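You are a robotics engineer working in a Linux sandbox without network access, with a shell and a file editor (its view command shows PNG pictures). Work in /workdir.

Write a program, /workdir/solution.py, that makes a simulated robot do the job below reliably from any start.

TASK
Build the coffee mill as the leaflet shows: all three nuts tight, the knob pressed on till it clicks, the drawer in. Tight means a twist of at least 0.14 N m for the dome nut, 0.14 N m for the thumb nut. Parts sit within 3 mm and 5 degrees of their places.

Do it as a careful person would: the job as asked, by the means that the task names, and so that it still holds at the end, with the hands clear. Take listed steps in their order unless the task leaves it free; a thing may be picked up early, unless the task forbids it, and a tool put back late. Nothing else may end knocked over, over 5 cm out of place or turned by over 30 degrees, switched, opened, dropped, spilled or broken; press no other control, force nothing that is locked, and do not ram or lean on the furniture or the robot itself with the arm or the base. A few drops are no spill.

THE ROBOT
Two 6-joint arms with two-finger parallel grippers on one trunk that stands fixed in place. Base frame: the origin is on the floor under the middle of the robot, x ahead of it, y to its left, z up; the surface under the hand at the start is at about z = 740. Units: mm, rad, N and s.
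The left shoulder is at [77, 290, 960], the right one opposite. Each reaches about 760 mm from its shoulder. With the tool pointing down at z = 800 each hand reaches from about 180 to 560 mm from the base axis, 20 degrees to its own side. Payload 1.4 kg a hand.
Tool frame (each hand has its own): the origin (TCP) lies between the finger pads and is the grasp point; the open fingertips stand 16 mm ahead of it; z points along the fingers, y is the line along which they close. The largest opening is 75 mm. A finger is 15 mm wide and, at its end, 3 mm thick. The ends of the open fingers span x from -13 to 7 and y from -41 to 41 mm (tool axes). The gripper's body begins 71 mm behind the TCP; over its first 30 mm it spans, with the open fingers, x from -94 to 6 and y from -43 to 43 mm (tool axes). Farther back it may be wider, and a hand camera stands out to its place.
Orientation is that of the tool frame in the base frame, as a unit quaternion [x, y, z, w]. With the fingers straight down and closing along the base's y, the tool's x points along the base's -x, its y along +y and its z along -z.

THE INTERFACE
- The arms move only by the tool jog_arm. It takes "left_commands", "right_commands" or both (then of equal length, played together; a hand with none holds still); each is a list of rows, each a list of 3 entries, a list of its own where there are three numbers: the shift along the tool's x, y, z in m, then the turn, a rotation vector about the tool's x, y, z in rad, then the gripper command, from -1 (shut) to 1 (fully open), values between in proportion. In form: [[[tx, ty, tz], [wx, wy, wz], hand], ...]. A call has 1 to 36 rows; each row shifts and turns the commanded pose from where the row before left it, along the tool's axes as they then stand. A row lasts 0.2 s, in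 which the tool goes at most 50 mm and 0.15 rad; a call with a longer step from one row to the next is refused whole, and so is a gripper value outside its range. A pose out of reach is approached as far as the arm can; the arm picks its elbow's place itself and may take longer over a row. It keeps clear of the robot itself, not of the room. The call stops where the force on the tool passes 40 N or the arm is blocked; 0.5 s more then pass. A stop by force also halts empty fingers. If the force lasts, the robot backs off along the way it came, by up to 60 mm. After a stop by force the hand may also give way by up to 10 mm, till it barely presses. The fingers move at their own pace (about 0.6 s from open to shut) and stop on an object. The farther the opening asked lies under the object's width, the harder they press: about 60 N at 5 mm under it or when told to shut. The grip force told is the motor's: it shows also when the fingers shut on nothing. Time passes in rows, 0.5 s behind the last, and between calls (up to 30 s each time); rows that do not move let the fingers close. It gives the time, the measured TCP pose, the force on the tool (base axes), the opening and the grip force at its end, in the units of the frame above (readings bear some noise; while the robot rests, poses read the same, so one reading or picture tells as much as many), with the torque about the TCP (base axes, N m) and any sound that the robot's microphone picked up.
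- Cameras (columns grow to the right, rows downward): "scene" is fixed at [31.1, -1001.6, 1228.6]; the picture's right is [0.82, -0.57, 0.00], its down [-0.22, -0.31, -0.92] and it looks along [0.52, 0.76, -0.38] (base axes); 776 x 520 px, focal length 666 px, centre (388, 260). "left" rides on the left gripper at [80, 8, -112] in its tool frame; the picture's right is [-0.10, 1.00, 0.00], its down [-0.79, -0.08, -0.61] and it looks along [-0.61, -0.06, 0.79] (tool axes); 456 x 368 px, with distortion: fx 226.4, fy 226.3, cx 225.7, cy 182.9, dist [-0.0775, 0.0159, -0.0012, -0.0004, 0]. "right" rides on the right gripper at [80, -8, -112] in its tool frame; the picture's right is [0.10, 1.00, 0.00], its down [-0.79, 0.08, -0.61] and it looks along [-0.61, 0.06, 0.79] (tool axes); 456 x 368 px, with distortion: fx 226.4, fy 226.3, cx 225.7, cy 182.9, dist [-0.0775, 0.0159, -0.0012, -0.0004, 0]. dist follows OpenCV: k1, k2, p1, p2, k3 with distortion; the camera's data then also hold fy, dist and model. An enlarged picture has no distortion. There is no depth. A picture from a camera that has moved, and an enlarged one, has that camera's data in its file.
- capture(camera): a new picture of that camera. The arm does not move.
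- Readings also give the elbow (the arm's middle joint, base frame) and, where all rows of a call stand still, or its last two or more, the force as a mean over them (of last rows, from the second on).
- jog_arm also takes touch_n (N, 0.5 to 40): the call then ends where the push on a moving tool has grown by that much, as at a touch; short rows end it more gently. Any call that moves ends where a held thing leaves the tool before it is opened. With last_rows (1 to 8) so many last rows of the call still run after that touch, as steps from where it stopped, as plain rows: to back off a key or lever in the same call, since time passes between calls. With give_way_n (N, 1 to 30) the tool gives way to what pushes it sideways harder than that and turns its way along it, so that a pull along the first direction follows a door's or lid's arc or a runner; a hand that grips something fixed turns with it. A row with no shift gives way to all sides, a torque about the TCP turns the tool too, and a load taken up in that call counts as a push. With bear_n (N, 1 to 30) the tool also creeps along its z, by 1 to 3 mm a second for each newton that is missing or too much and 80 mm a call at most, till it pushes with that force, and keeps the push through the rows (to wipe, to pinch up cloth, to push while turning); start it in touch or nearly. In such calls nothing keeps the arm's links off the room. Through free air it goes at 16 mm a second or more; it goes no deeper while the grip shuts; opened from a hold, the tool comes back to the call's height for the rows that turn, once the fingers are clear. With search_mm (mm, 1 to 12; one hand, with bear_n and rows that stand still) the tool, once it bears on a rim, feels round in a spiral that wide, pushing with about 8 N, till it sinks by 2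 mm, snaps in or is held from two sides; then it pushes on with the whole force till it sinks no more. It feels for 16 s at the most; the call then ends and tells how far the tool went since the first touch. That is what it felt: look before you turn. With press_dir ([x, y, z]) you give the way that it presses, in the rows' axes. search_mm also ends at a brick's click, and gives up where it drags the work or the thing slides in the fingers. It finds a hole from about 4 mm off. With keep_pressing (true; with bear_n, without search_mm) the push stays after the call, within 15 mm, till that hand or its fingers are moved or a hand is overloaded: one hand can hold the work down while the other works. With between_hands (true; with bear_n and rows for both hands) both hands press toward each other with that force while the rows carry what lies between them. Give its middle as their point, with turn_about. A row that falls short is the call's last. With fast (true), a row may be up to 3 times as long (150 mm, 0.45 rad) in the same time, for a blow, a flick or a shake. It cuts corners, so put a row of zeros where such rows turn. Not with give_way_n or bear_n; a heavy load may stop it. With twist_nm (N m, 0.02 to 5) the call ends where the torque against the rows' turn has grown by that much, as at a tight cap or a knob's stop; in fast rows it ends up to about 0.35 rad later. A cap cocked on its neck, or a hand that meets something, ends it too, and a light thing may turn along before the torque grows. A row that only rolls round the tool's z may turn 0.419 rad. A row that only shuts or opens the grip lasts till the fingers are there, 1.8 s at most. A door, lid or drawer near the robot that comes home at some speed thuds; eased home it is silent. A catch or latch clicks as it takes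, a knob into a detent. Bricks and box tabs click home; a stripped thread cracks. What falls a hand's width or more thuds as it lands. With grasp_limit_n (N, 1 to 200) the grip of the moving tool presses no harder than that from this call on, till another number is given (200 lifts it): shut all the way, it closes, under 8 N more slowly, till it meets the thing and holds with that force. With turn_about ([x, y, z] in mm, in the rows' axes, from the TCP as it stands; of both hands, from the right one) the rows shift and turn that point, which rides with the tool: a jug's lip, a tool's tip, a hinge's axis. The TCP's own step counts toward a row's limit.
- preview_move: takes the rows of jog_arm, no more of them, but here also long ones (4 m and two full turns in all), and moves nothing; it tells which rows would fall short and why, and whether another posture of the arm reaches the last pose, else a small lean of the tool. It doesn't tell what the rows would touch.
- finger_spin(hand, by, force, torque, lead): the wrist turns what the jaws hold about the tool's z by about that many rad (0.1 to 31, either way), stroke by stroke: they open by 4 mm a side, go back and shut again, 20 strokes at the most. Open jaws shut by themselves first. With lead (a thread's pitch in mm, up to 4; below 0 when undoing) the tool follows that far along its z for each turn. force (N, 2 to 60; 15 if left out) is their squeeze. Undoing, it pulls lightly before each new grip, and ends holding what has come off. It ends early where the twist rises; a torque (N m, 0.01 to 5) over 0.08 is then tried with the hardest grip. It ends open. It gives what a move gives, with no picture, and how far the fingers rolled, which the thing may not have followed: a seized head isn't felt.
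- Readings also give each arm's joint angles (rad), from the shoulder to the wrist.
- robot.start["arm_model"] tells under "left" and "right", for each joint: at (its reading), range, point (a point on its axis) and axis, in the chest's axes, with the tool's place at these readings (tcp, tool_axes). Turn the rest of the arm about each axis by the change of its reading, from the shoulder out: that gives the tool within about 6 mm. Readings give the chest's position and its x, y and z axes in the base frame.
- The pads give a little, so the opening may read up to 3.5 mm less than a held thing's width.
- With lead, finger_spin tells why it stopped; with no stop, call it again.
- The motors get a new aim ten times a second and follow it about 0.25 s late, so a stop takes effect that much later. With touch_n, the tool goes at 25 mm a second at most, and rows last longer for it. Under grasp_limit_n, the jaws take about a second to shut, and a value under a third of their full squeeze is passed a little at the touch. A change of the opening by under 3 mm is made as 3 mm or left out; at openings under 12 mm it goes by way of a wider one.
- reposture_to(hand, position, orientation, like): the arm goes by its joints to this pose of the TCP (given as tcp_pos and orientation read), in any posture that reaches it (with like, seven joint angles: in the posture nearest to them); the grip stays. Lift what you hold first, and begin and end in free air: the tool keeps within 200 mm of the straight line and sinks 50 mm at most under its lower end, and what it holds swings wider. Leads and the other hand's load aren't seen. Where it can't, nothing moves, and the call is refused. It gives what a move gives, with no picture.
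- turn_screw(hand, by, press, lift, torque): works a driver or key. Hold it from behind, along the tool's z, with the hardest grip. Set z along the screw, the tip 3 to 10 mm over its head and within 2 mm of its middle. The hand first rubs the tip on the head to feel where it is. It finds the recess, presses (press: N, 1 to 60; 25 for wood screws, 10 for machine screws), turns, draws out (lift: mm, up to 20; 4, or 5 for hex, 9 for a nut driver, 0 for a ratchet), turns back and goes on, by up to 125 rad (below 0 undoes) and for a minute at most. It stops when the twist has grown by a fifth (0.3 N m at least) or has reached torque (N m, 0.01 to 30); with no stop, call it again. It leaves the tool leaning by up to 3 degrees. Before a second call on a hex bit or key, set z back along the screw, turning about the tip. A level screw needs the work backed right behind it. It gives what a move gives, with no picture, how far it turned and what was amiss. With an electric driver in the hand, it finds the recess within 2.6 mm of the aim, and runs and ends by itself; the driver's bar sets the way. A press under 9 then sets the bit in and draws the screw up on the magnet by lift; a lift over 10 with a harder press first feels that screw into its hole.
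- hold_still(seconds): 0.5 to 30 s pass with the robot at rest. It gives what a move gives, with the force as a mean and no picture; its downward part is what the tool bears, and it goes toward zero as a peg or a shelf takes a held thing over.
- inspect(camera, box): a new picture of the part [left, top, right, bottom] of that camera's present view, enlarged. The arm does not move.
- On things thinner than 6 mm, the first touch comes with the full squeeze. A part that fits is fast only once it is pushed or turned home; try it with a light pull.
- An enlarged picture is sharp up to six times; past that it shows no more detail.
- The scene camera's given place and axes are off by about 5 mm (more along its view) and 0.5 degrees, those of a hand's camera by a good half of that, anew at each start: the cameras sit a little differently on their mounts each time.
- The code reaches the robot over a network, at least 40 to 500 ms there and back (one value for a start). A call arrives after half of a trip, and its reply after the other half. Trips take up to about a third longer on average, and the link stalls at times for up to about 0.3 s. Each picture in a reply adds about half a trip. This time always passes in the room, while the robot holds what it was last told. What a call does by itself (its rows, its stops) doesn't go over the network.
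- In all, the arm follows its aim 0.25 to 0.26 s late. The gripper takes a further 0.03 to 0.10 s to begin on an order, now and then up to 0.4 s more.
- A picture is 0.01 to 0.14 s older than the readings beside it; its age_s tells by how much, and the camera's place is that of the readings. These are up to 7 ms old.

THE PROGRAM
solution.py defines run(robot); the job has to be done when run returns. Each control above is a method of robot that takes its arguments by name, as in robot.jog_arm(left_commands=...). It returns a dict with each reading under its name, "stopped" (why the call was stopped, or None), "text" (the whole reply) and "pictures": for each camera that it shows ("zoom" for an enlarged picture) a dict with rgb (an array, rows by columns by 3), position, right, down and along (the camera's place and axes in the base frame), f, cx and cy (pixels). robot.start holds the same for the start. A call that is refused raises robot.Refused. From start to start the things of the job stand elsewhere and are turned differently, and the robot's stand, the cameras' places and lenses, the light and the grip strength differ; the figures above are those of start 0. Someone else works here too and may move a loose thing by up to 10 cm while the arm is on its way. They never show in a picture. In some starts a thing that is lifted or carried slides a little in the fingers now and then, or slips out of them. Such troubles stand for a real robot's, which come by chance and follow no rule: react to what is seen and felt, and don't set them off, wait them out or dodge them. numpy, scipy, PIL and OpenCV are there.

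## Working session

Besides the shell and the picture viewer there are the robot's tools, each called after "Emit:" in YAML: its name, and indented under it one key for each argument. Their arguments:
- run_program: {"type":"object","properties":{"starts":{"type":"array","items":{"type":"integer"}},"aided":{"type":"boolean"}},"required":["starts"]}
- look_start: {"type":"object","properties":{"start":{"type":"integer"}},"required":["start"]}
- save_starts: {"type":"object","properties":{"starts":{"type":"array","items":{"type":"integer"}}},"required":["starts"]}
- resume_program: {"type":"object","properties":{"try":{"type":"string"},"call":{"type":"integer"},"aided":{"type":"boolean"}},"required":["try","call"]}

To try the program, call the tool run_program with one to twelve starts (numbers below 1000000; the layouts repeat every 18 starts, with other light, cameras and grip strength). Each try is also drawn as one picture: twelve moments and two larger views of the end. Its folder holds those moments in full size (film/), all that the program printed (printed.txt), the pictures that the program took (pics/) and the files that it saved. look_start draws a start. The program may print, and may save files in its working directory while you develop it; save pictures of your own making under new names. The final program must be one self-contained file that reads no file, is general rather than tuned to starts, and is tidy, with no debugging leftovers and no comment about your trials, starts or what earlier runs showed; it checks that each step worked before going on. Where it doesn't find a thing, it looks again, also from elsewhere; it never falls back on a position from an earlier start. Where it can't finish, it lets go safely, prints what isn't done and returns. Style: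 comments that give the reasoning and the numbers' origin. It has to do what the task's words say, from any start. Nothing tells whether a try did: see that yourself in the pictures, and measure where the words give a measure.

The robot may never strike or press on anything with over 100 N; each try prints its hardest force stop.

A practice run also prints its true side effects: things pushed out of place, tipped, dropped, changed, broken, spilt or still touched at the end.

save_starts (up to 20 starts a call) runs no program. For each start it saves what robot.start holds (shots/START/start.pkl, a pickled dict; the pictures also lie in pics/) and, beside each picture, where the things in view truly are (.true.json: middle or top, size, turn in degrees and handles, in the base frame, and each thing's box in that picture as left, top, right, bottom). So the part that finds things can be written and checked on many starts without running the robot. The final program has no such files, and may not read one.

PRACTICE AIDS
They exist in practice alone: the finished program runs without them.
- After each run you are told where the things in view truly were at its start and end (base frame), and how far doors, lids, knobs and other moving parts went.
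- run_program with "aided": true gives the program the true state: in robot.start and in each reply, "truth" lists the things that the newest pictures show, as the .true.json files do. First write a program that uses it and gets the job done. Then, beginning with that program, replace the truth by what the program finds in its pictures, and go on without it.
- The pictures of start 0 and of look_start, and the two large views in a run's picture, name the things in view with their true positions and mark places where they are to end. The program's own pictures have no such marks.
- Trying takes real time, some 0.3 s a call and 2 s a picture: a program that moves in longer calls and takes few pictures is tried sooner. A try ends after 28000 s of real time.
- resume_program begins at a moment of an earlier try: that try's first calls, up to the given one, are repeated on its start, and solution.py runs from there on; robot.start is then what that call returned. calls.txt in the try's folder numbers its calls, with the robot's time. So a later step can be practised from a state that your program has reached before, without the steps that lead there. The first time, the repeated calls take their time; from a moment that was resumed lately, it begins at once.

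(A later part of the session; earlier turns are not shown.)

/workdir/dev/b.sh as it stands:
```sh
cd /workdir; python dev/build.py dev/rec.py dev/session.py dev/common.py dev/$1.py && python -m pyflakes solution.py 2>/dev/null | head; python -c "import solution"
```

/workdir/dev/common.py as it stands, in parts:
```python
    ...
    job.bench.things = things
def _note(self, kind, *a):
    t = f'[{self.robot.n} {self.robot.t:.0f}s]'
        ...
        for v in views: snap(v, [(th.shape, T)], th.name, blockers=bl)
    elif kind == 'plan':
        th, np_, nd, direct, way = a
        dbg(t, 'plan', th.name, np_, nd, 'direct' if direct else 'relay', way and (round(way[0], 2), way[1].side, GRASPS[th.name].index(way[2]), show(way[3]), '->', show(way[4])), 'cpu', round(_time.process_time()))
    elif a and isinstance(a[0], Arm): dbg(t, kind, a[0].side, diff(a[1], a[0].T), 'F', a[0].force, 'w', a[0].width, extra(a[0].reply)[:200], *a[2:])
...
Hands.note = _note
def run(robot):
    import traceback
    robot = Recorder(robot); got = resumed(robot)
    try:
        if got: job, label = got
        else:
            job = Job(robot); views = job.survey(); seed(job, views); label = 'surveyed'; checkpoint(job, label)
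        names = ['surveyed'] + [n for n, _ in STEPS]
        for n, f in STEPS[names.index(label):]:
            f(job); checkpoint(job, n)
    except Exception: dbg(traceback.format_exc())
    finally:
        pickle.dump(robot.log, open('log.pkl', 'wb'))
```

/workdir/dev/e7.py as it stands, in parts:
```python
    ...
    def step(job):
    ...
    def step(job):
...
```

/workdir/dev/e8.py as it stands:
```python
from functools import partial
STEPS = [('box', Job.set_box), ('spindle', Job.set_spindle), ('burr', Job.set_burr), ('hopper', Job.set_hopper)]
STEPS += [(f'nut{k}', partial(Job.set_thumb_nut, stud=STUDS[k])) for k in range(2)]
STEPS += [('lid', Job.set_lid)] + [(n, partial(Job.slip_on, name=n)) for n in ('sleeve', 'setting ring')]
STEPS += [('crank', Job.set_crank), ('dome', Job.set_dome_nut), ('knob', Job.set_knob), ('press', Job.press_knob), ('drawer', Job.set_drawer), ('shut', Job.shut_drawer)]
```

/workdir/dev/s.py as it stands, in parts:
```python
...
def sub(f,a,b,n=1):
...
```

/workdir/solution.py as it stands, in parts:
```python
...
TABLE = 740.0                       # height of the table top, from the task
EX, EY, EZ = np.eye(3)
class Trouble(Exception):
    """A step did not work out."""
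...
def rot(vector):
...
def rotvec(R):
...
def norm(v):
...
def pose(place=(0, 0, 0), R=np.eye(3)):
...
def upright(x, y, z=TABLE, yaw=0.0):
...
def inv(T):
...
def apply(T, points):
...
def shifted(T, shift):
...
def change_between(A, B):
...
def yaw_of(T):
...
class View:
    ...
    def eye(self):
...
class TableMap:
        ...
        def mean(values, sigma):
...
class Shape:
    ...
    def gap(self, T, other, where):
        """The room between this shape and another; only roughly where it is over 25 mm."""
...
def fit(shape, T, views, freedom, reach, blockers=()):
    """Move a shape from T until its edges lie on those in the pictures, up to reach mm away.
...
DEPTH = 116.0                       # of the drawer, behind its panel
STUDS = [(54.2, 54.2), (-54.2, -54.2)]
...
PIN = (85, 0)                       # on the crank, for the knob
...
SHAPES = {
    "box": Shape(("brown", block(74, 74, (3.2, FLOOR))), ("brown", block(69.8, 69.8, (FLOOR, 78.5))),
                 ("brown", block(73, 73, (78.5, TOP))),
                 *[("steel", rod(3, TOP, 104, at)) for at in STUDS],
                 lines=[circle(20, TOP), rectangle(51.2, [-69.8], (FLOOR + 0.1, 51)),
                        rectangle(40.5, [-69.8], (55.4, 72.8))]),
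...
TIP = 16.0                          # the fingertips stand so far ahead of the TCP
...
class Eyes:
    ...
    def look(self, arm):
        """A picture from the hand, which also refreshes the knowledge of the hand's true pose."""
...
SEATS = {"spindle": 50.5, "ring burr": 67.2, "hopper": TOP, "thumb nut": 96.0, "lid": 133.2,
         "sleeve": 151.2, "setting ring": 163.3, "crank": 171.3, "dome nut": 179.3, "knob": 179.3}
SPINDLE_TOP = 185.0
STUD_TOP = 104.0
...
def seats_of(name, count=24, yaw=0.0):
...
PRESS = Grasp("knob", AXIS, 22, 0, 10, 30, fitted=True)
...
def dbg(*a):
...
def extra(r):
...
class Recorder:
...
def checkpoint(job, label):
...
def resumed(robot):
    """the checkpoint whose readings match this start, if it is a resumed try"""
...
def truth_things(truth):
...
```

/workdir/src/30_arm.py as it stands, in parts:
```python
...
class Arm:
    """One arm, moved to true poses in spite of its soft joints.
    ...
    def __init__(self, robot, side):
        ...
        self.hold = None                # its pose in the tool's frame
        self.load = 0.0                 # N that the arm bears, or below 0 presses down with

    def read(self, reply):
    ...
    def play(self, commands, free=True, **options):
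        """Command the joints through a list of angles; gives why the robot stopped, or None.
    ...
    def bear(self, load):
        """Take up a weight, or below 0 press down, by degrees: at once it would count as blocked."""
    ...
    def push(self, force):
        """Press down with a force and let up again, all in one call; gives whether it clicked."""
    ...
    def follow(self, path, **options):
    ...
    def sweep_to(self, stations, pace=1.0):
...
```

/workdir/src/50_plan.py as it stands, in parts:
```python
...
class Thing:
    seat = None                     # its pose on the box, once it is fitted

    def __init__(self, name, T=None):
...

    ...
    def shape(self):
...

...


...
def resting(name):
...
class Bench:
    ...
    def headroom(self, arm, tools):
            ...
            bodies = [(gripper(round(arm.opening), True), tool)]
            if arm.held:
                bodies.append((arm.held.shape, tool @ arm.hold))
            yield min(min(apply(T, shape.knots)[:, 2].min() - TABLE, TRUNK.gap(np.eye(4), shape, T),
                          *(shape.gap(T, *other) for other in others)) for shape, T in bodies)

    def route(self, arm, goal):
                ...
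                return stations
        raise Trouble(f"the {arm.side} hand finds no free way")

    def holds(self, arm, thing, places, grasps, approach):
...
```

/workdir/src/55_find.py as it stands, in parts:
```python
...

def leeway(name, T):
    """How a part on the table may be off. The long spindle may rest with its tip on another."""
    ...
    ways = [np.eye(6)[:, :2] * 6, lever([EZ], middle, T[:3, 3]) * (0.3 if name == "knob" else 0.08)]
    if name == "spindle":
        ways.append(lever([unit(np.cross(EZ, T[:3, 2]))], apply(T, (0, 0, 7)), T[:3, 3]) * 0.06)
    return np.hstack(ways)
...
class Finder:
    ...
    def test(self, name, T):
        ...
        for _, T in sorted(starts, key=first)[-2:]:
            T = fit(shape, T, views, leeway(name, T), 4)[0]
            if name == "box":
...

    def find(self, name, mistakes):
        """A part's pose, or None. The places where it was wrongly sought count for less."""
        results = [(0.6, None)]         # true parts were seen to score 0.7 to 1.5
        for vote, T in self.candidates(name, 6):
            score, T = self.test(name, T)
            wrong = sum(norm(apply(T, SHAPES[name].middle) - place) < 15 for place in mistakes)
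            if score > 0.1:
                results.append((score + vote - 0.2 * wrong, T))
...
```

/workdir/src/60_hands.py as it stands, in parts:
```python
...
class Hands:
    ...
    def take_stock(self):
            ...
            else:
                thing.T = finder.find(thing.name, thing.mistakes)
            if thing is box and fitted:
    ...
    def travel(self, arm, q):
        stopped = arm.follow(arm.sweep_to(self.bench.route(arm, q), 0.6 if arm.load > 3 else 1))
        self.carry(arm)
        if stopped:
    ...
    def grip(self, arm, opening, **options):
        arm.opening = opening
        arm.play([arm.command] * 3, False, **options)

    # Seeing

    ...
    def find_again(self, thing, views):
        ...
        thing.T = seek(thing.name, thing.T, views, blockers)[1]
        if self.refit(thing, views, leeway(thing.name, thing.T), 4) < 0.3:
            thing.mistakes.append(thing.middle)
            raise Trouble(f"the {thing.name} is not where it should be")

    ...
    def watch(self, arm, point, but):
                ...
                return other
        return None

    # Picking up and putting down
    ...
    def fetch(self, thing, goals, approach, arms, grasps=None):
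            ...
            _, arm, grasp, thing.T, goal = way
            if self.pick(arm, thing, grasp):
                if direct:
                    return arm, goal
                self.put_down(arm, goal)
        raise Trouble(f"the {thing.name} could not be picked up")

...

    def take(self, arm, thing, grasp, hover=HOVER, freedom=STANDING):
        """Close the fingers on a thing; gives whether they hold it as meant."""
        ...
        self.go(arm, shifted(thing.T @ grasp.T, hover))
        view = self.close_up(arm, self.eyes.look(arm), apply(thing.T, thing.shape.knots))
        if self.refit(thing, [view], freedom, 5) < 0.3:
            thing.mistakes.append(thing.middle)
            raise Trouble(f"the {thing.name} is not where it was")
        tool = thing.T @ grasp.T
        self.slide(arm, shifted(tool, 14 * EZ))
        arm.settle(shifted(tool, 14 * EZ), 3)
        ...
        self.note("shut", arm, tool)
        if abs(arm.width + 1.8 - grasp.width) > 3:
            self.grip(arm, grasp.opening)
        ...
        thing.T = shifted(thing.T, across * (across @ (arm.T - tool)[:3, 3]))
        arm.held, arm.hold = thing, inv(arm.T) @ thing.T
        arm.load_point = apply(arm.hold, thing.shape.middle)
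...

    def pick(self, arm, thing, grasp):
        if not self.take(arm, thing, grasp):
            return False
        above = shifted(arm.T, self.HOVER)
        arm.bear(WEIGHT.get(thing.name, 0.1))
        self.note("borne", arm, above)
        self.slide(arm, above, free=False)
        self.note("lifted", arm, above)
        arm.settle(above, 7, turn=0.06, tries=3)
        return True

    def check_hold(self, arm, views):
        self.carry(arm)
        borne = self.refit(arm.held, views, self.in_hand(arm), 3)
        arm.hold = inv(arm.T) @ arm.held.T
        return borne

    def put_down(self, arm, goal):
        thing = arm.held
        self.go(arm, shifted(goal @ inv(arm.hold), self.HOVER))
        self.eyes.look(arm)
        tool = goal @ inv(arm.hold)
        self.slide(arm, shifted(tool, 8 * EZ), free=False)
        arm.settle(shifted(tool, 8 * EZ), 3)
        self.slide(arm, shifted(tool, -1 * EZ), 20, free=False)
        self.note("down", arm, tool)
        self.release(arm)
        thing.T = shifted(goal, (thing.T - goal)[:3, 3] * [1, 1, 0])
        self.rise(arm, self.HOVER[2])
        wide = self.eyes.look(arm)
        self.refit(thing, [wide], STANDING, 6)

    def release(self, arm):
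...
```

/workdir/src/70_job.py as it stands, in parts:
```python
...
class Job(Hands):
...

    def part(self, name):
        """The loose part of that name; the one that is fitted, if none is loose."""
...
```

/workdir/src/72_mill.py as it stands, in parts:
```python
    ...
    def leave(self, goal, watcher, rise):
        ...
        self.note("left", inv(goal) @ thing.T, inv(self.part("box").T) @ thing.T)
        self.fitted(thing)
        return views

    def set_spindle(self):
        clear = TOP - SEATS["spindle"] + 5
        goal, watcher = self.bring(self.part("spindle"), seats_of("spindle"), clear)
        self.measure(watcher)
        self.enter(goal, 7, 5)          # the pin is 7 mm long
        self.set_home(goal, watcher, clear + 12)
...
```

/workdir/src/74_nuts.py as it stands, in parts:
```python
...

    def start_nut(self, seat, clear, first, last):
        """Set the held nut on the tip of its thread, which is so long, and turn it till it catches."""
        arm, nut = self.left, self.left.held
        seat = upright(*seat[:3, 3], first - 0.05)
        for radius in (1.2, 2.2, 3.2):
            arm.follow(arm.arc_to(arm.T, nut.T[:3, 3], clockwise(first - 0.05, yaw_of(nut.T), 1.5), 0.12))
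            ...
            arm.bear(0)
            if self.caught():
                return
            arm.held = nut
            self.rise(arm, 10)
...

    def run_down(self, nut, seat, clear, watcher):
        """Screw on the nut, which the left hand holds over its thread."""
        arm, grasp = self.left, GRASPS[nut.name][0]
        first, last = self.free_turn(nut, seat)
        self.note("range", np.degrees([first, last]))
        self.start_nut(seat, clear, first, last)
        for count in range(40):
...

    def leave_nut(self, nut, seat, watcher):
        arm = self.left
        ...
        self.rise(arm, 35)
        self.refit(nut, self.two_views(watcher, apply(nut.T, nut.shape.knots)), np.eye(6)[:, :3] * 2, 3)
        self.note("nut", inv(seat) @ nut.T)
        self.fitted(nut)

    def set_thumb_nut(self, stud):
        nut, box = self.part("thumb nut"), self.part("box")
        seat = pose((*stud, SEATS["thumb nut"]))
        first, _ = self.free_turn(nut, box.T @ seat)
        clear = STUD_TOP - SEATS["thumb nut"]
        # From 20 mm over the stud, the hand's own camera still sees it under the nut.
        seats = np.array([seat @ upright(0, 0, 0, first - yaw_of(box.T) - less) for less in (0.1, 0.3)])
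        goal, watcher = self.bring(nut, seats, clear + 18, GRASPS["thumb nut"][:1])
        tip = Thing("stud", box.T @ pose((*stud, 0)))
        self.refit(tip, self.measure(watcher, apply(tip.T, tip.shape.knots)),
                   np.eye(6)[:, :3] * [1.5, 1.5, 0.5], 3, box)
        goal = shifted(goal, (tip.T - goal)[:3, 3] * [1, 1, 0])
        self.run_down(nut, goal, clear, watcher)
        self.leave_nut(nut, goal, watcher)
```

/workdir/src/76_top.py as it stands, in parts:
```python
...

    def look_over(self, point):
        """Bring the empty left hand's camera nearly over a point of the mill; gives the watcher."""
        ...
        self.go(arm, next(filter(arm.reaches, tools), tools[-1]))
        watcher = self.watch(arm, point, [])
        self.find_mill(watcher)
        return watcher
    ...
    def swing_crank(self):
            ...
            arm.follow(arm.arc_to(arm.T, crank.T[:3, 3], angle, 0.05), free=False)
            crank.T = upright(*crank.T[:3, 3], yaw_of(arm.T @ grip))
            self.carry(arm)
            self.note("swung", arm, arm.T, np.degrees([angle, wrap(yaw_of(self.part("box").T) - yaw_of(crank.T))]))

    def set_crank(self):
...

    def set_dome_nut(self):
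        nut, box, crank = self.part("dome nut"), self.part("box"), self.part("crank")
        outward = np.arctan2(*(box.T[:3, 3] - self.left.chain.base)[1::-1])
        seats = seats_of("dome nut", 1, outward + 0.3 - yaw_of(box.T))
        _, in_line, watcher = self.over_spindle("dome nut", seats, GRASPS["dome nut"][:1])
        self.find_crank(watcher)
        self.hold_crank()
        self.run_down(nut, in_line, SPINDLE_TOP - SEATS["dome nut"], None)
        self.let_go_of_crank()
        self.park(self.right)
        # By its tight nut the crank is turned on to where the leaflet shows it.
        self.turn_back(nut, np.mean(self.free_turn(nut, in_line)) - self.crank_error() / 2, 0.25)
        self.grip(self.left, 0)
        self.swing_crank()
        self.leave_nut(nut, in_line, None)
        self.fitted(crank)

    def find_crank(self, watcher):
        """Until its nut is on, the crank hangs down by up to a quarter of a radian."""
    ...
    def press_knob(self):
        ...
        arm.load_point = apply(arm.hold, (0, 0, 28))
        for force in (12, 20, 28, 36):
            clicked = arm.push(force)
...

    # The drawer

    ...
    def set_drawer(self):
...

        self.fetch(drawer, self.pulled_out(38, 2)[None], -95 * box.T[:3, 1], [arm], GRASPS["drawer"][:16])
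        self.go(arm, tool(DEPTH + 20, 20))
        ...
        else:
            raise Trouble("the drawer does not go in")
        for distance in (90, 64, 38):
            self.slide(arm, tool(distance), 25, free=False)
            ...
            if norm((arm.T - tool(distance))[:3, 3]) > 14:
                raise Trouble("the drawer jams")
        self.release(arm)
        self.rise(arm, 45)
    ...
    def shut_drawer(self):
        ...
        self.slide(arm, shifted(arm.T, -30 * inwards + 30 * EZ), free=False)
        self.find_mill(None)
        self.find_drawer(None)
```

```bash
cd /workdir; export OMP_NUM_THREADS=1 OPENBLAS_NUM_THREADS=1; python - <<'E'
import sys; sys.path.insert(0,'dev')
from s import sub
H='src/60_hands.py'
sub('src/50_plan.py','''    seat = None                     # its pose on the box, once it is fitted
''','''    seat = None                     # its pose on the box, once it lies on that
    home = False                    # whether it was seen to sit as it should
''')
sub('src/55_find.py','''def leeway(name, T):''','''def leeway(name, T, solids=()):''')
sub('src/55_find.py','''    if name == "spindle":
        ways''','''    if name == "spindle" and any(SHAPES[name].gap(T, *solid) < 3 for solid in solids):
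        ways''')
sub('src/55_find.py','T = fit(shape, T, views, leeway(name, T), 4)[0]','T = fit(shape, T, views, leeway(name, T, self.solids), 4)[0]')
sub('src/55_find.py','''    def find(self, name, mistakes):
        """A part's pose, or None. The places where it was wrongly sought count for less."""
        results = [(0.6, None)]         # true parts were seen to score 0.7 to 1.5
        for vote, T in self.candidates(name, 6):
            score, T = self.test(name, T)
            wrong = sum(norm(apply(T, SHAPES[name].middle) - place) < 15 for place in mistakes)
''','''    def find(self, thing):
        """A thing's pose, or None. The places where it was wrongly sought count for less."""
        results = [(0.6, None)]         # true parts score 0.7 to 1.5
        for vote, T in self.candidates(thing.name, 6):
            score, T = self.test(thing.name, T)
            wrong = sum(norm(apply(T, thing.shape.middle) - place) < 15 for place in thing.mistakes)
''')
sub(H,'finder.find(thing.name, thing.mistakes)','finder.find(thing)')
sub(H,'''        if self.refit(thing, views, leeway(thing.name, thing.T), 4) < 0.3:
            thing.mistakes.append(thing.middle)
''','''        if self.refit(thing, views, leeway(thing.name, thing.T, blockers), 4) < 0.3:
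            thing.mistakes.append(thing.middle)
            thing.seat = thing.seat if thing.home else None
''')
sub(H,'''        stopped = arm.follow(arm.sweep_to(self.bench.route(arm, q), 0.6 if arm.load > 3 else 1))
''','''        stations = self.bench.route(arm, q)
        if stations is None:
            self.rise(arm, 45)
            stations = self.bench.route(arm, q)
        if stations is None:
            raise Trouble(f"the {arm.side} hand finds no free way")
        stopped = arm.follow(arm.sweep_to(stations))
''')
sub('src/50_plan.py','''        raise Trouble(f"the {arm.side} hand finds no free way")
''','''        return None
''')
sub(H,'''        if arm.held:
            arm.held.T = arm.T @ arm.hold
''','''        thing = arm.held
        if thing:
            thing.T = arm.T @ arm.hold
            if arm.width < 0.3 * arm.gripped:
                arm.held, arm.load = None, 0.0
                raise Trouble(f"the {thing.name} has slipped out of the fingers")
''')
sub(H,'''        arm.play([arm.command] * 3, False, **options)
''','''        arm.play([arm.command] * 3, False, **options)
        arm.gripped = arm.width
''')
sub('src/30_arm.py','''        self.load = 0.0                 # N''','''        self.grasp = None               # how it was taken
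        self.gripped = 0.0              # the opening when the fingers had closed on it
        self.load = 0.0                 # N''')
s=open(H).read()
a=s.index('    def take(self'); b=s.index('        tool = thing.T @ grasp.T\n        self.slide(arm, shifted(tool, 14')
s=s[:a]+'''    def take(self, arm, thing, grasp, hover=HOVER):
        """Close the fingers on a thing; gives whether they hold it as meant."""
        arm.opening, arm.grasp = grasp.opening, grasp
        self.go(arm, shifted(thing.T @ grasp.T, hover))
        self.find_again(thing, [self.close_up(arm, self.eyes.look(arm), apply(thing.T, thing.shape.knots))])
'''+s[b:]
a=s.index('        if abs(arm.width + 1.8'); b=s.index('        arm.held, arm.hold = thing, inv(arm.T) @ thing.T')
s=s[:a]+'''        rough = grasp in ROUGH.get(thing.name, [])
        if abs(arm.width + 1.8 - grasp.width) > (6.5 if rough or thing.name == "box" else 3) or arm.width < 0.5:
            self.grip(arm, grasp.opening)
            self.rise(arm, self.HOVER[2])
            return False
        # The fingers have pushed it to their middle, and perhaps turned it.
        across, pads = arm.T[:3, 1], apply(arm.T, (0, 0, TIP - 3))
        thing.T = shifted(thing.T, across * (across @ (arm.T - tool)[:3, 3]))
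        if rough:
            wide = self.eyes.look(arm)
            thing.T = max((seek(thing.name, pose(pads, rot(EZ * angle)) @ shifted(thing.T, -pads), [wide])
                           for angle in np.arange(-3, 4) * 0.3), key=first)[1]
'''+s[b:]
a=s.index('    def pick(self'); b=s.index('    def check_hold')
s=s[:a]+'''    def pick(self, arm, thing, grasp):
        if not self.take(arm, thing, grasp):
            return False
        above, thing.seat = shifted(arm.T, self.HOVER), None
        arm.bear(WEIGHT.get(thing.name, 0.1))
        self.slide(arm, above, free=False)
        self.note("lifted", arm, above)
        arm.settle(above, 7, turn=0.06, tries=3)
        self.lift_off(arm)
        return True

    def lift_off(self, arm):
        """Raise a held thing straight up, if it is on the mill."""
        thing, box = arm.held, self.stock[0]
        if beside(box.T[None], thing.middle[None]) < 25:
            top = max(apply(other.T, other.shape.knots)[:, 2].max() for other in self.bench.things
                      if other is box or other.seat is not None)
            rest = top + 10 - apply(thing.T, thing.shape.knots)[:, 2].min()
            if rest > 0:
                self.rise(arm, rest)

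'''+s[b:]
sub_=lambda a,b: s.replace(a,b) if a in s else 1/0
s=sub_('''            if self.pick(arm, thing, grasp):
                if direct:
                    return arm, goal
                self.put_down(arm, goal)
''','''            if self.pick(arm, thing, grasp):
                if direct:
                    return arm, goal
                self.put_down(arm, goal)
''')
a=s.index('    def put_down(self'); b=s.index('        self.eyes.look(arm)\n        tool = goal @ inv')
s=s[:a]+'''    def put_down(self, arm, goal):
        thing = arm.held
        # However it has turned in the fingers, the hand keeps the heading that was planned for it.
        askew = rotvec((goal @ arm.grasp.T @ arm.hold @ inv(goal))[:3, :3])[2]
        middle = apply(goal, thing.shape.middle)
        goal = pose(middle, rot(EZ * askew)) @ shifted(goal, -middle)
        self.go(arm, shifted(goal @ inv(arm.hold), self.HOVER))
'''+s[b:]
s=sub_('''        wide = self.eyes.look(arm)
        self.refit(thing, [wide], STANDING, 6)
''','''        self.find_again(thing, [self.eyes.look(arm)])
''')
s+='''
    def lay_down(self, arm):
        thing = arm.held
        self.lift_off(arm)
        for spot in self.spots(thing)[:120]:
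            places = [T for T in pose(spot) @ turns(12) @ resting(thing.name)
                      if self.bench.room(thing.shape, T, [thing]) > 8]
            for _, goal in self.options(thing, np.reshape(places, (-1, 4, 4)), self.HOVER, [arm], [arm.grasp]).values():
                return self.put_down(arm, goal)
        raise Trouble(f"there is no room to lay the {thing.name} down")

    def let_go(self, arm):
        """Empty a hand and draw it back. What is fitted stays, and the rest goes onto the table."""
        if arm.held and arm.held.seat is None and arm.held.name != "box":
            return self.lay_down(arm)
        arm.held, arm.load, arm.opening = None, 0.0, max(arm.opening, min(arm.width + 14, Arm.OPEN))
        arm.play([arm.q] * 4, False)
        if min(self.bench.headroom(arm, [arm.T])) < 20:
            if arm.T[2, 2] > -0.65:     # a hand that reaches in from the side goes back the same way
                self.slide(arm, shifted(arm.T, -45 * arm.T[:3, 2]))
            self.rise(arm, 45)
'''
open(H,'w').write(s)

M='src/72_mill.py'
sub(M,'''        self.release(arm)
        self.rise(arm, rise + 8)
''','''        self.release(arm)
        self.fitted(thing)
        self.rise(arm, rise + 8)
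''')
sub(M,'''        self.fitted(thing)
        return views
''','''        self.fitted(thing)
        off = change_between(goal, thing.T)
        # The crank hangs down until its nut is on.
        slant = np.radians(25 if thing.name == "crank" else 6)
        thing.home = norm(off[:2]) < 4 and abs(off[2]) < 2.5 + 3 * (thing.name == "crank") and norm(off[3:5]) < slant
        if not thing.home:
            raise Trouble(f"the {thing.name} does not sit right")
''')

N='src/74_nuts.py'
s=open(N).read()
a=s.index('    def run_down('); b=s.index('    def leave_nut')
s=s[:a]+'''    def run_down(self, nut, seat, watcher):
        """Screw on a nut that has caught its thread; the left hand is round it."""
        arm, grasp = self.left, GRASPS[nut.name][0]
        first, last = self.free_turn(nut, seat)
        self.note("range", np.degrees([first, last]))
        for count in range(40):
            self.turn_back(nut, first, 0.25 if count else 0.12)
            if count % 4 == 0:
                self.find_nut(nut, seat, watcher)
            arm.settle(nut.T @ grasp.T, 2.5, (0, 0, TIP), 0.035)
            self.grip(arm, 0)
            if abs(arm.width + 1.8 - grasp.width) > 3:
                raise Trouble(f"the fingers have missed the {nut.name}")
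            if self.stroke(nut, last, 0.25) and self.tighten(nut, last):
                return
        raise Trouble(f"the {nut.name} does not get tight")

    def find_nut(self, nut, seat, watcher):
        views = self.two_views(watcher, apply(nut.T, nut.shape.knots))
        found = self.refit(nut, views, np.eye(6)[:, :3] * [2, 2, 1], 3) > 0.3
        self.note("nut", inv(seat) @ nut.T)
        self.fitted(nut)
        return found

    def return_to_nut(self, nut):
        """Bring the open left hand round a nut that is on its thread."""
        nut.T = upright(*nut.T[:3, 3], np.mean(self.free_turn(nut, nut.T)))
        if not self.take(self.left, nut, GRASPS[nut.name][0], 25 * EZ):
            raise Trouble(f"the fingers have missed the {nut.name}")
        self.left.held = None

'''+s[b:]
s=s.replace('''        self.refit(nut, self.two_views(watcher, apply(nut.T, nut.shape.knots)), np.eye(6)[:, :3] * 2, 3)
        self.note("nut", inv(seat) @ nut.T)
        self.fitted(nut)
''','''        nut.home = self.find_nut(nut, seat, watcher) and (nut.T - seat)[2, 3] < 2.2
        if not nut.home:
            raise Trouble(f"the {nut.name} is not down on its seat")
''')
s=s.replace('''    def start_nut(self, seat, clear, first, last):''','''    def start_nut(self, seat, clear):''')
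s=s.replace('''        seat = upright(*seat[:3, 3], first - 0.05)
''','''        first, last = self.free_turn(nut, seat)
        seat = upright(*seat[:3, 3], first - 0.05)
''')
s=s.replace('''            if self.caught():
                return
''','''            if self.caught():
                return self.fitted(nut)
''')
a=s.index('    def set_thumb_nut')
s=s[:a]+'''    def set_thumb_nut(self, stud):
        box, seat = self.part("box"), pose((*stud, SEATS["thumb nut"]))
        for nut in self.bench.named("thumb nut"):
            if nut.seat is not None and norm((nut.seat - seat)[:2, 3]) < 8:
                goal, watcher = box.T @ seat, self.look_over(nut.middle + 70 * EZ)
                self.return_to_nut(nut)
                break
        else:
            nut, clear = self.part("thumb nut"), STUD_TOP - SEATS["thumb nut"]
            start = self.free_turn(nut, box.T @ seat)[0] - yaw_of(box.T)
            seats = np.array([seat @ upright(0, 0, 0, start - less) for less in (0.1, 0.3)])
            # From 20 mm over the stud, the hand's own camera still sees it under the nut.
            goal, watcher = self.bring(nut, seats, clear + 18, GRASPS["thumb nut"][:1])
            tip = Thing("stud", box.T @ pose((*stud, 0)))
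            self.refit(tip, self.measure(watcher, apply(tip.T, tip.shape.knots)),
                       np.eye(6)[:, :3] * [1.5, 1.5, 0.5], 3, box)
            goal = shifted(goal, (tip.T - goal)[:3, 3] * [1, 1, 0])
            self.start_nut(goal, clear)
        self.run_down(nut, goal, watcher)
        self.leave_nut(nut, goal, watcher)
'''
open(N,'w').write(s)

T='src/76_top.py'
sub(T,'''    def look_over(self, point):''','''    def look_over(self, point, watched=True):''')
sub(T,'''        watcher = self.watch(arm, point, [])
''','''        watcher = self.watch(arm, point, []) if watched else None
''')
s=open(T).read()
a=s.index('    def set_dome_nut'); b=s.index('        self.let_go_of_crank()\n        self.park')
s=s[:a]+'''    def set_dome_nut(self):
        nut, box, crank = self.part("dome nut"), self.part("box"), self.part("crank")
        if nut.seat is None:
            outward = np.arctan2(*(box.T[:3, 3] - self.left.chain.base)[1::-1])
            seats = seats_of("dome nut", 1, outward + 0.3 - yaw_of(box.T))
            _, in_line, watcher = self.over_spindle("dome nut", seats, GRASPS["dome nut"][:1])
            self.find_crank(watcher)
            self.hold_crank()
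            self.start_nut(in_line, SPINDLE_TOP - SEATS["dome nut"])
        else:
            self.find_crank(self.look_over(nut.middle))
            in_line = upright(*nut.T[:2, 3], TABLE + SEATS["dome nut"])
            self.return_to_nut(nut)
            self.hold_crank()
        self.run_down(nut, in_line, None)
'''+s[b:]
s=s.replace('''        self.leave_nut(nut, in_line, None)
        self.fitted(crank)
''','''        self.fitted(crank)
        self.leave_nut(nut, in_line, None)
''')
s=s.replace('''            crank.T = upright(*crank.T[:3, 3], yaw_of(arm.T @ grip))
            self.carry(arm)
''','''            crank.T = upright(*crank.T[:3, 3], yaw_of(arm.T @ grip))
            self.fitted(crank)
            self.carry(arm)
''').replace('''        self.fitted(crank)
        self.leave_nut(nut, in_line, None)
''','''        self.leave_nut(nut, in_line, None)
''')
a=s.index('        for force in (12, 20, 28, 36):'); b=s.index('    # The drawer')
s=s[:a]+'''        for force in (12, 20, 28, 36, 45):
            if not self.clicked:
                self.clicked = arm.push(force)
                self.carry(arm)
                self.note("push", arm, knob.T @ PRESS.T, force, (inv(crank.T) @ knob.T)[:3, 3])
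        if not self.clicked:
            raise Trouble("the knob does not click")
        self.swing_crank()
        self.leave(crank.T @ pose((*PIN, 8)), None, 30)
        self.find_crank(self.look_over(crank.middle + 35 * EZ))
        self.note("crank", np.degrees(self.crank_error()))
        knob.T = crank.T @ pose((*PIN, 8))
        self.fitted(knob)
        if abs(self.crank_error()) > np.radians(3.5):
            raise Trouble("the crank does not point as in the leaflet")

'''+s[b:]
s=s.replace('''        self.find_mill(None)
        self.find_drawer(None)
''','''        self.look_over(self.pulled_out(100, 60)[:3, 3], False)      # from above, its depth shows
        self.find_drawer(None)
        drawer.home = drawer.seat[1, 3] > -69.8 - 2
        if not drawer.home:
            raise Trouble("the drawer is not shut")
''')
s=s.replace('''        self.fetch(drawer, self.pulled_out(38, 2)''','''        if drawer.seat is not None:
            return self.find_drawer(self.look_over(self.pulled_out(100, 90)[:3, 3], False))
        self.fetch(drawer, self.pulled_out(38, 2)''')
s=s.replace('''            raise Trouble("the drawer does not go in")
        for distance''','''            raise Trouble("the drawer does not go in")
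        for distance''').replace('''                raise Trouble("the drawer jams")
''','''                self.slide(arm, tool(DEPTH + 20, 3), 25, free=False)
                raise Trouble("the drawer jams")
''').replace('''        self.release(arm)
        self.rise(arm, 45)
        drawer.T = self.pulled_out(-(inv(self.pulled_out(0)) @ drawer.T)[1, 3])
''','''        self.release(arm)
        drawer.T = self.pulled_out(-(inv(self.pulled_out(0)) @ drawer.T)[1, 3])
        self.fitted(drawer)
        self.rise(arm, 45)
''')
open(T,'w').write(s)
open('src/80_run.py','w').write('''
    # The whole

    def steps(self):
        return [("box", self.set_box), ("spindle", self.set_spindle), ("ring burr", self.set_burr),
                ("hopper", self.set_hopper),
                ("first thumb nut", lambda: self.set_thumb_nut(STUDS[0])),
                ("second thumb nut", lambda: self.set_thumb_nut(STUDS[1])),
                ("lid", self.set_lid), ("sleeve", lambda: self.slip_on("sleeve")),
                ("setting ring", lambda: self.slip_on("setting ring")), ("crank", self.set_crank),
                ("dome nut", self.set_dome_nut), ("knob", self.set_knob), ("click of the knob", self.press_knob),
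                ("drawer", self.set_drawer), ("closing of the drawer", self.shut_drawer)]

    def start_afresh(self):
        """With empty hands, and a new look at everything."""
        for arm in self.arms:
            self.let_go(arm)
        for thing in self.bench.things[1:]:     # what was let slip on the spindle has slid down it
            over = inv(self.stock[0].T) @ thing.T
            if thing.seat is None and norm(over[:2, 3]) < 8 and 40 < over[2, 3] < SPINDLE_TOP and thing.name in SEATS:
                thing.seat = upright(*over[:2, 3], SEATS[thing.name], yaw_of(over))
        self.take_stock()

    def attempt(self, step):
        """Gives whether the step has worked out, in a few tries."""
        for tries in range(5):
            try:
                if tries or not self.bench.things:
                    self.start_afresh()
                step()
                return True
            except (Trouble, self.robot.Refused) as trouble:
                self.note("trouble")
                print(f"Trying again: {trouble}.")
        return False

    def retire(self):
        for move, arm in product((self.let_go, self.park), self.arms):
            try:
                move(arm)
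            except (Trouble, self.robot.Refused) as trouble:
                print(f"While drawing the hands back: {trouble}.")


def run(robot):
    job = Job(robot)
    steps = job.steps()
    while steps and job.attempt(steps[0][1]):
        del steps[0]
    job.retire()
    print("Not done: " + ", ".join(name for name, _ in steps) if steps else "The mill is built.")
''')
sub('src/70_job.py','''    def part(self, name):''','''    clicked = False                 # whether the knob was heard to snap on

    def part(self, name):''')
s=open('dev/common.py').read()
s=s[s.index('def _note'):s.index('def run(robot)')]
s=s.replace("    elif kind == 'plan':","""    elif kind == 'trouble':
        import traceback; e = _sys.exc_info(); tb = traceback.extract_tb(e[2])
        dbg(t, '!! TROUBLE', e[1], '@', '>'.join(f.name for f in tb[1:]), '|', *[extra(x.reply)[:150] for x in self.arms[:1]])
    elif kind == 'stock':
        tr = [x for e in self.robot.log[-60:] for x in truth_things(e[3].get('truth') or [])]; out = []
        for n, T in zip(a[::2], a[1::2]):
            o = [norm(x.middle - apply(T, SHAPES[n].middle)) for x in tr if x.name == n] if T is not None else None
            out.append(f'{n} MISSING' if T is None else f'{n} off {min(o):.0f}' if o and min(o) > 10 else '')
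        dbg(t, 'stock', *filter(None, out))
    elif kind == 'plan':""").replace("GRASPS[th.name].index(way[2])","(GRASPS[th.name] + ROUGH.get(th.name, [])).index(way[2])")
s+='''def run(robot):
    import traceback
    robot = Recorder(robot); got = resumed(robot)
    try:
        job, label = got or (Job(robot), None)
        steps = job.steps(); names = [None] + [n for n, _ in steps]
        for n, f in steps[names.index(label):]:
            if not job.attempt(f): dbg('!! GAVE UP', n); break
            checkpoint(job, n)
            if n == LAST: break
        job.retire(); dbg('== end', robot.t)
    except Exception: dbg('!! CRASH', traceback.format_exc())
    finally:
        pickle.dump(robot.log, open('log.pkl', 'wb'))
'''
open('dev/common.py','w').write(s)
open('dev/e8.py','w').write('LAST = None\n'); open('dev/e4.py','w').write('LAST = "hopper"\n')
E
cat dev/build.py; sh dev/b.sh e4; python -m pyflakes solution.py | head; cat dev/o.sh
```

```text
"""build.py [dev files...]: concatenate src into solution.py (+ dev additions) and dev/mill.py"""
import glob,sys
core=''.join(open(f).read() for f in sorted(glob.glob('/workdir/src/*.py')))
open('/workdir/dev/mill.py','w').write(core)
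open('/workdir/solution.py','w').write(core+''.join('\n\n'+open(f).read() for f in sys.argv[1:]))
# o.sh RUN [lines]: the tails of a run's logs, without traceback noise
for f in /workdir/runs/$1_start*/out.txt; do echo "#### $f"; grep -v -e '^ *[~^]*$' -e 'located \[True, True\]' -e '^    ' $f | sed 's/np.float64//; s/array//g; s/  */ /g; s/File "solution.py", //' | tail -${2:-30} | cut -c1-${3:-170}; done
python3.13: No module named pyflakes
```

```bash
cd /workdir && ls src dev && wc -l src/*.py && cat dev/b.sh dev/e4.py dev/e8.py dev/common.py dev/o.sh
```

```text
dev:
__pycache__
anchor.py
b.sh
build.py
cal.py
cat.py
common.py
dry.py
e1.py
e10.py
e11.py
e2.py
e3.py
e4.py
e5.py
e6.py
e7.py
e8.py
e9.py
f.sh
fingers.py
hyper.py
hyper2.py
lg.py
lib0.py
measure.py
mill.py
mont.py
o.sh
off.py
rec.py
resurvey.py
rz.py
s.py
session.py
t1.py
t10.py
t11.py
t12.py
t13.py
t14.py
t15.py
t16.py
t17.py
t18.py
t19.py
t2.py
t20.py
t21.py
t22.py
t23.py
t24.py
t25.py
t26.py
t27.py
t28.py
t29.py
t3.py
t4.py
t5.py
t6.py
t7.py
t8.py
t9.py
tools.py
vis0.py

src:
10_geometry.py
20_camera.py
25_shapes.py
26_parts.py
30_arm.py
40_eyes.py
50_plan.py
55_find.py
60_hands.py
68_seats.py
70_job.py
72_mill.py
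74_nuts.py
76_top.py
80_run.py
   121 src/10_geometry.py
   227 src/20_camera.py
   195 src/25_shapes.py
    83 src/26_parts.py
   410 src/30_arm.py
   137 src/40_eyes.py
   193 src/50_plan.py
   188 src/55_find.py
   373 src/60_hands.py
    28 src/68_seats.py
    89 src/70_job.py
   155 src/72_mill.py
   146 src/74_nuts.py
   230 src/76_top.py
    51 src/80_run.py
  2626 total
cd /workdir; python dev/build.py dev/rec.py dev/session.py dev/common.py dev/$1.py && python -m pyflakes solution.py 2>/dev/null | head; python -c "import solution"
LAST = "hopper"
LAST = None
def _note(self, kind, *a):
    t = f'[{self.robot.n} {self.robot.t:.0f}s]'
    if kind == 'refit':
        th, T, borne, views, bl = a; dbg(t, 'refit', th.name, round(borne, 2), diff(th.T, T), 'at', show(T), 'snap', _SN[0] + 1)
        for v in views: snap(v, [(th.shape, T)], th.name, blockers=bl)
    elif kind == 'trouble':
        import traceback; e = _sys.exc_info(); tb = traceback.extract_tb(e[2])
        dbg(t, '!! TROUBLE', e[1], '@', '>'.join(f.name for f in tb[1:]), '|', *[extra(x.reply)[:150] for x in self.arms[:1]])
    elif kind == 'stock':
        tr = [x for e in self.robot.log[-60:] for x in truth_things(e[3].get('truth') or [])]; out = []
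        for n, T in zip(a[::2], a[1::2]):
            o = [norm(x.middle - apply(T, SHAPES[n].middle)) for x in tr if x.name == n] if T is not None else None
            out.append(f'{n} MISSING' if T is None else f'{n} off {min(o):.0f}' if o and min(o) > 10 else '')
        dbg(t, 'stock', *filter(None, out))
    elif kind == 'plan':
        th, np_, nd, direct, way = a
        dbg(t, 'plan', th.name, np_, nd, 'direct' if direct else 'relay', way and (round(way[0], 2), way[1].side, (GRASPS[th.name] + ROUGH.get(th.name, [])).index(way[2]), show(way[3]), '->', show(way[4])), 'cpu', round(_time.process_time()))
    elif a and isinstance(a[0], Arm): dbg(t, kind, a[0].side, diff(a[1], a[0].T), 'F', a[0].force, 'w', a[0].width, extra(a[0].reply)[:200], *a[2:])
    else: dbg(t, kind, *[show(x) if np.shape(x) == (4, 4) else x for x in a])
Hands.note = _note
def run(robot):
    import traceback
    robot = Recorder(robot); got = resumed(robot)
    try:
        job, label = got or (Job(robot), None)
        steps = job.steps(); names = [None] + [n for n, _ in steps]
        for n, f in steps[names.index(label):]:
            if not job.attempt(f): dbg('!! GAVE UP', n); break
            checkpoint(job, n)
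            if n == LAST: break
        job.retire(); dbg('== end', robot.t)
    except Exception: dbg('!! CRASH', traceback.format_exc())
    finally:
        pickle.dump(robot.log, open('log.pkl', 'wb'))
# o.sh RUN [lines]: the tails of a run's logs, without traceback noise
for f in /workdir/runs/$1_start*/out.txt; do echo "#### $f"; grep -v -e '^ *[~^]*$' -e 'located \[True, True\]' -e '^    ' $f | sed 's/np.float64//; s/array//g; s/  */ /g; s/File "solution.py", //' | tail -${2:-30} | cut -c1-${3:-170}; done
```

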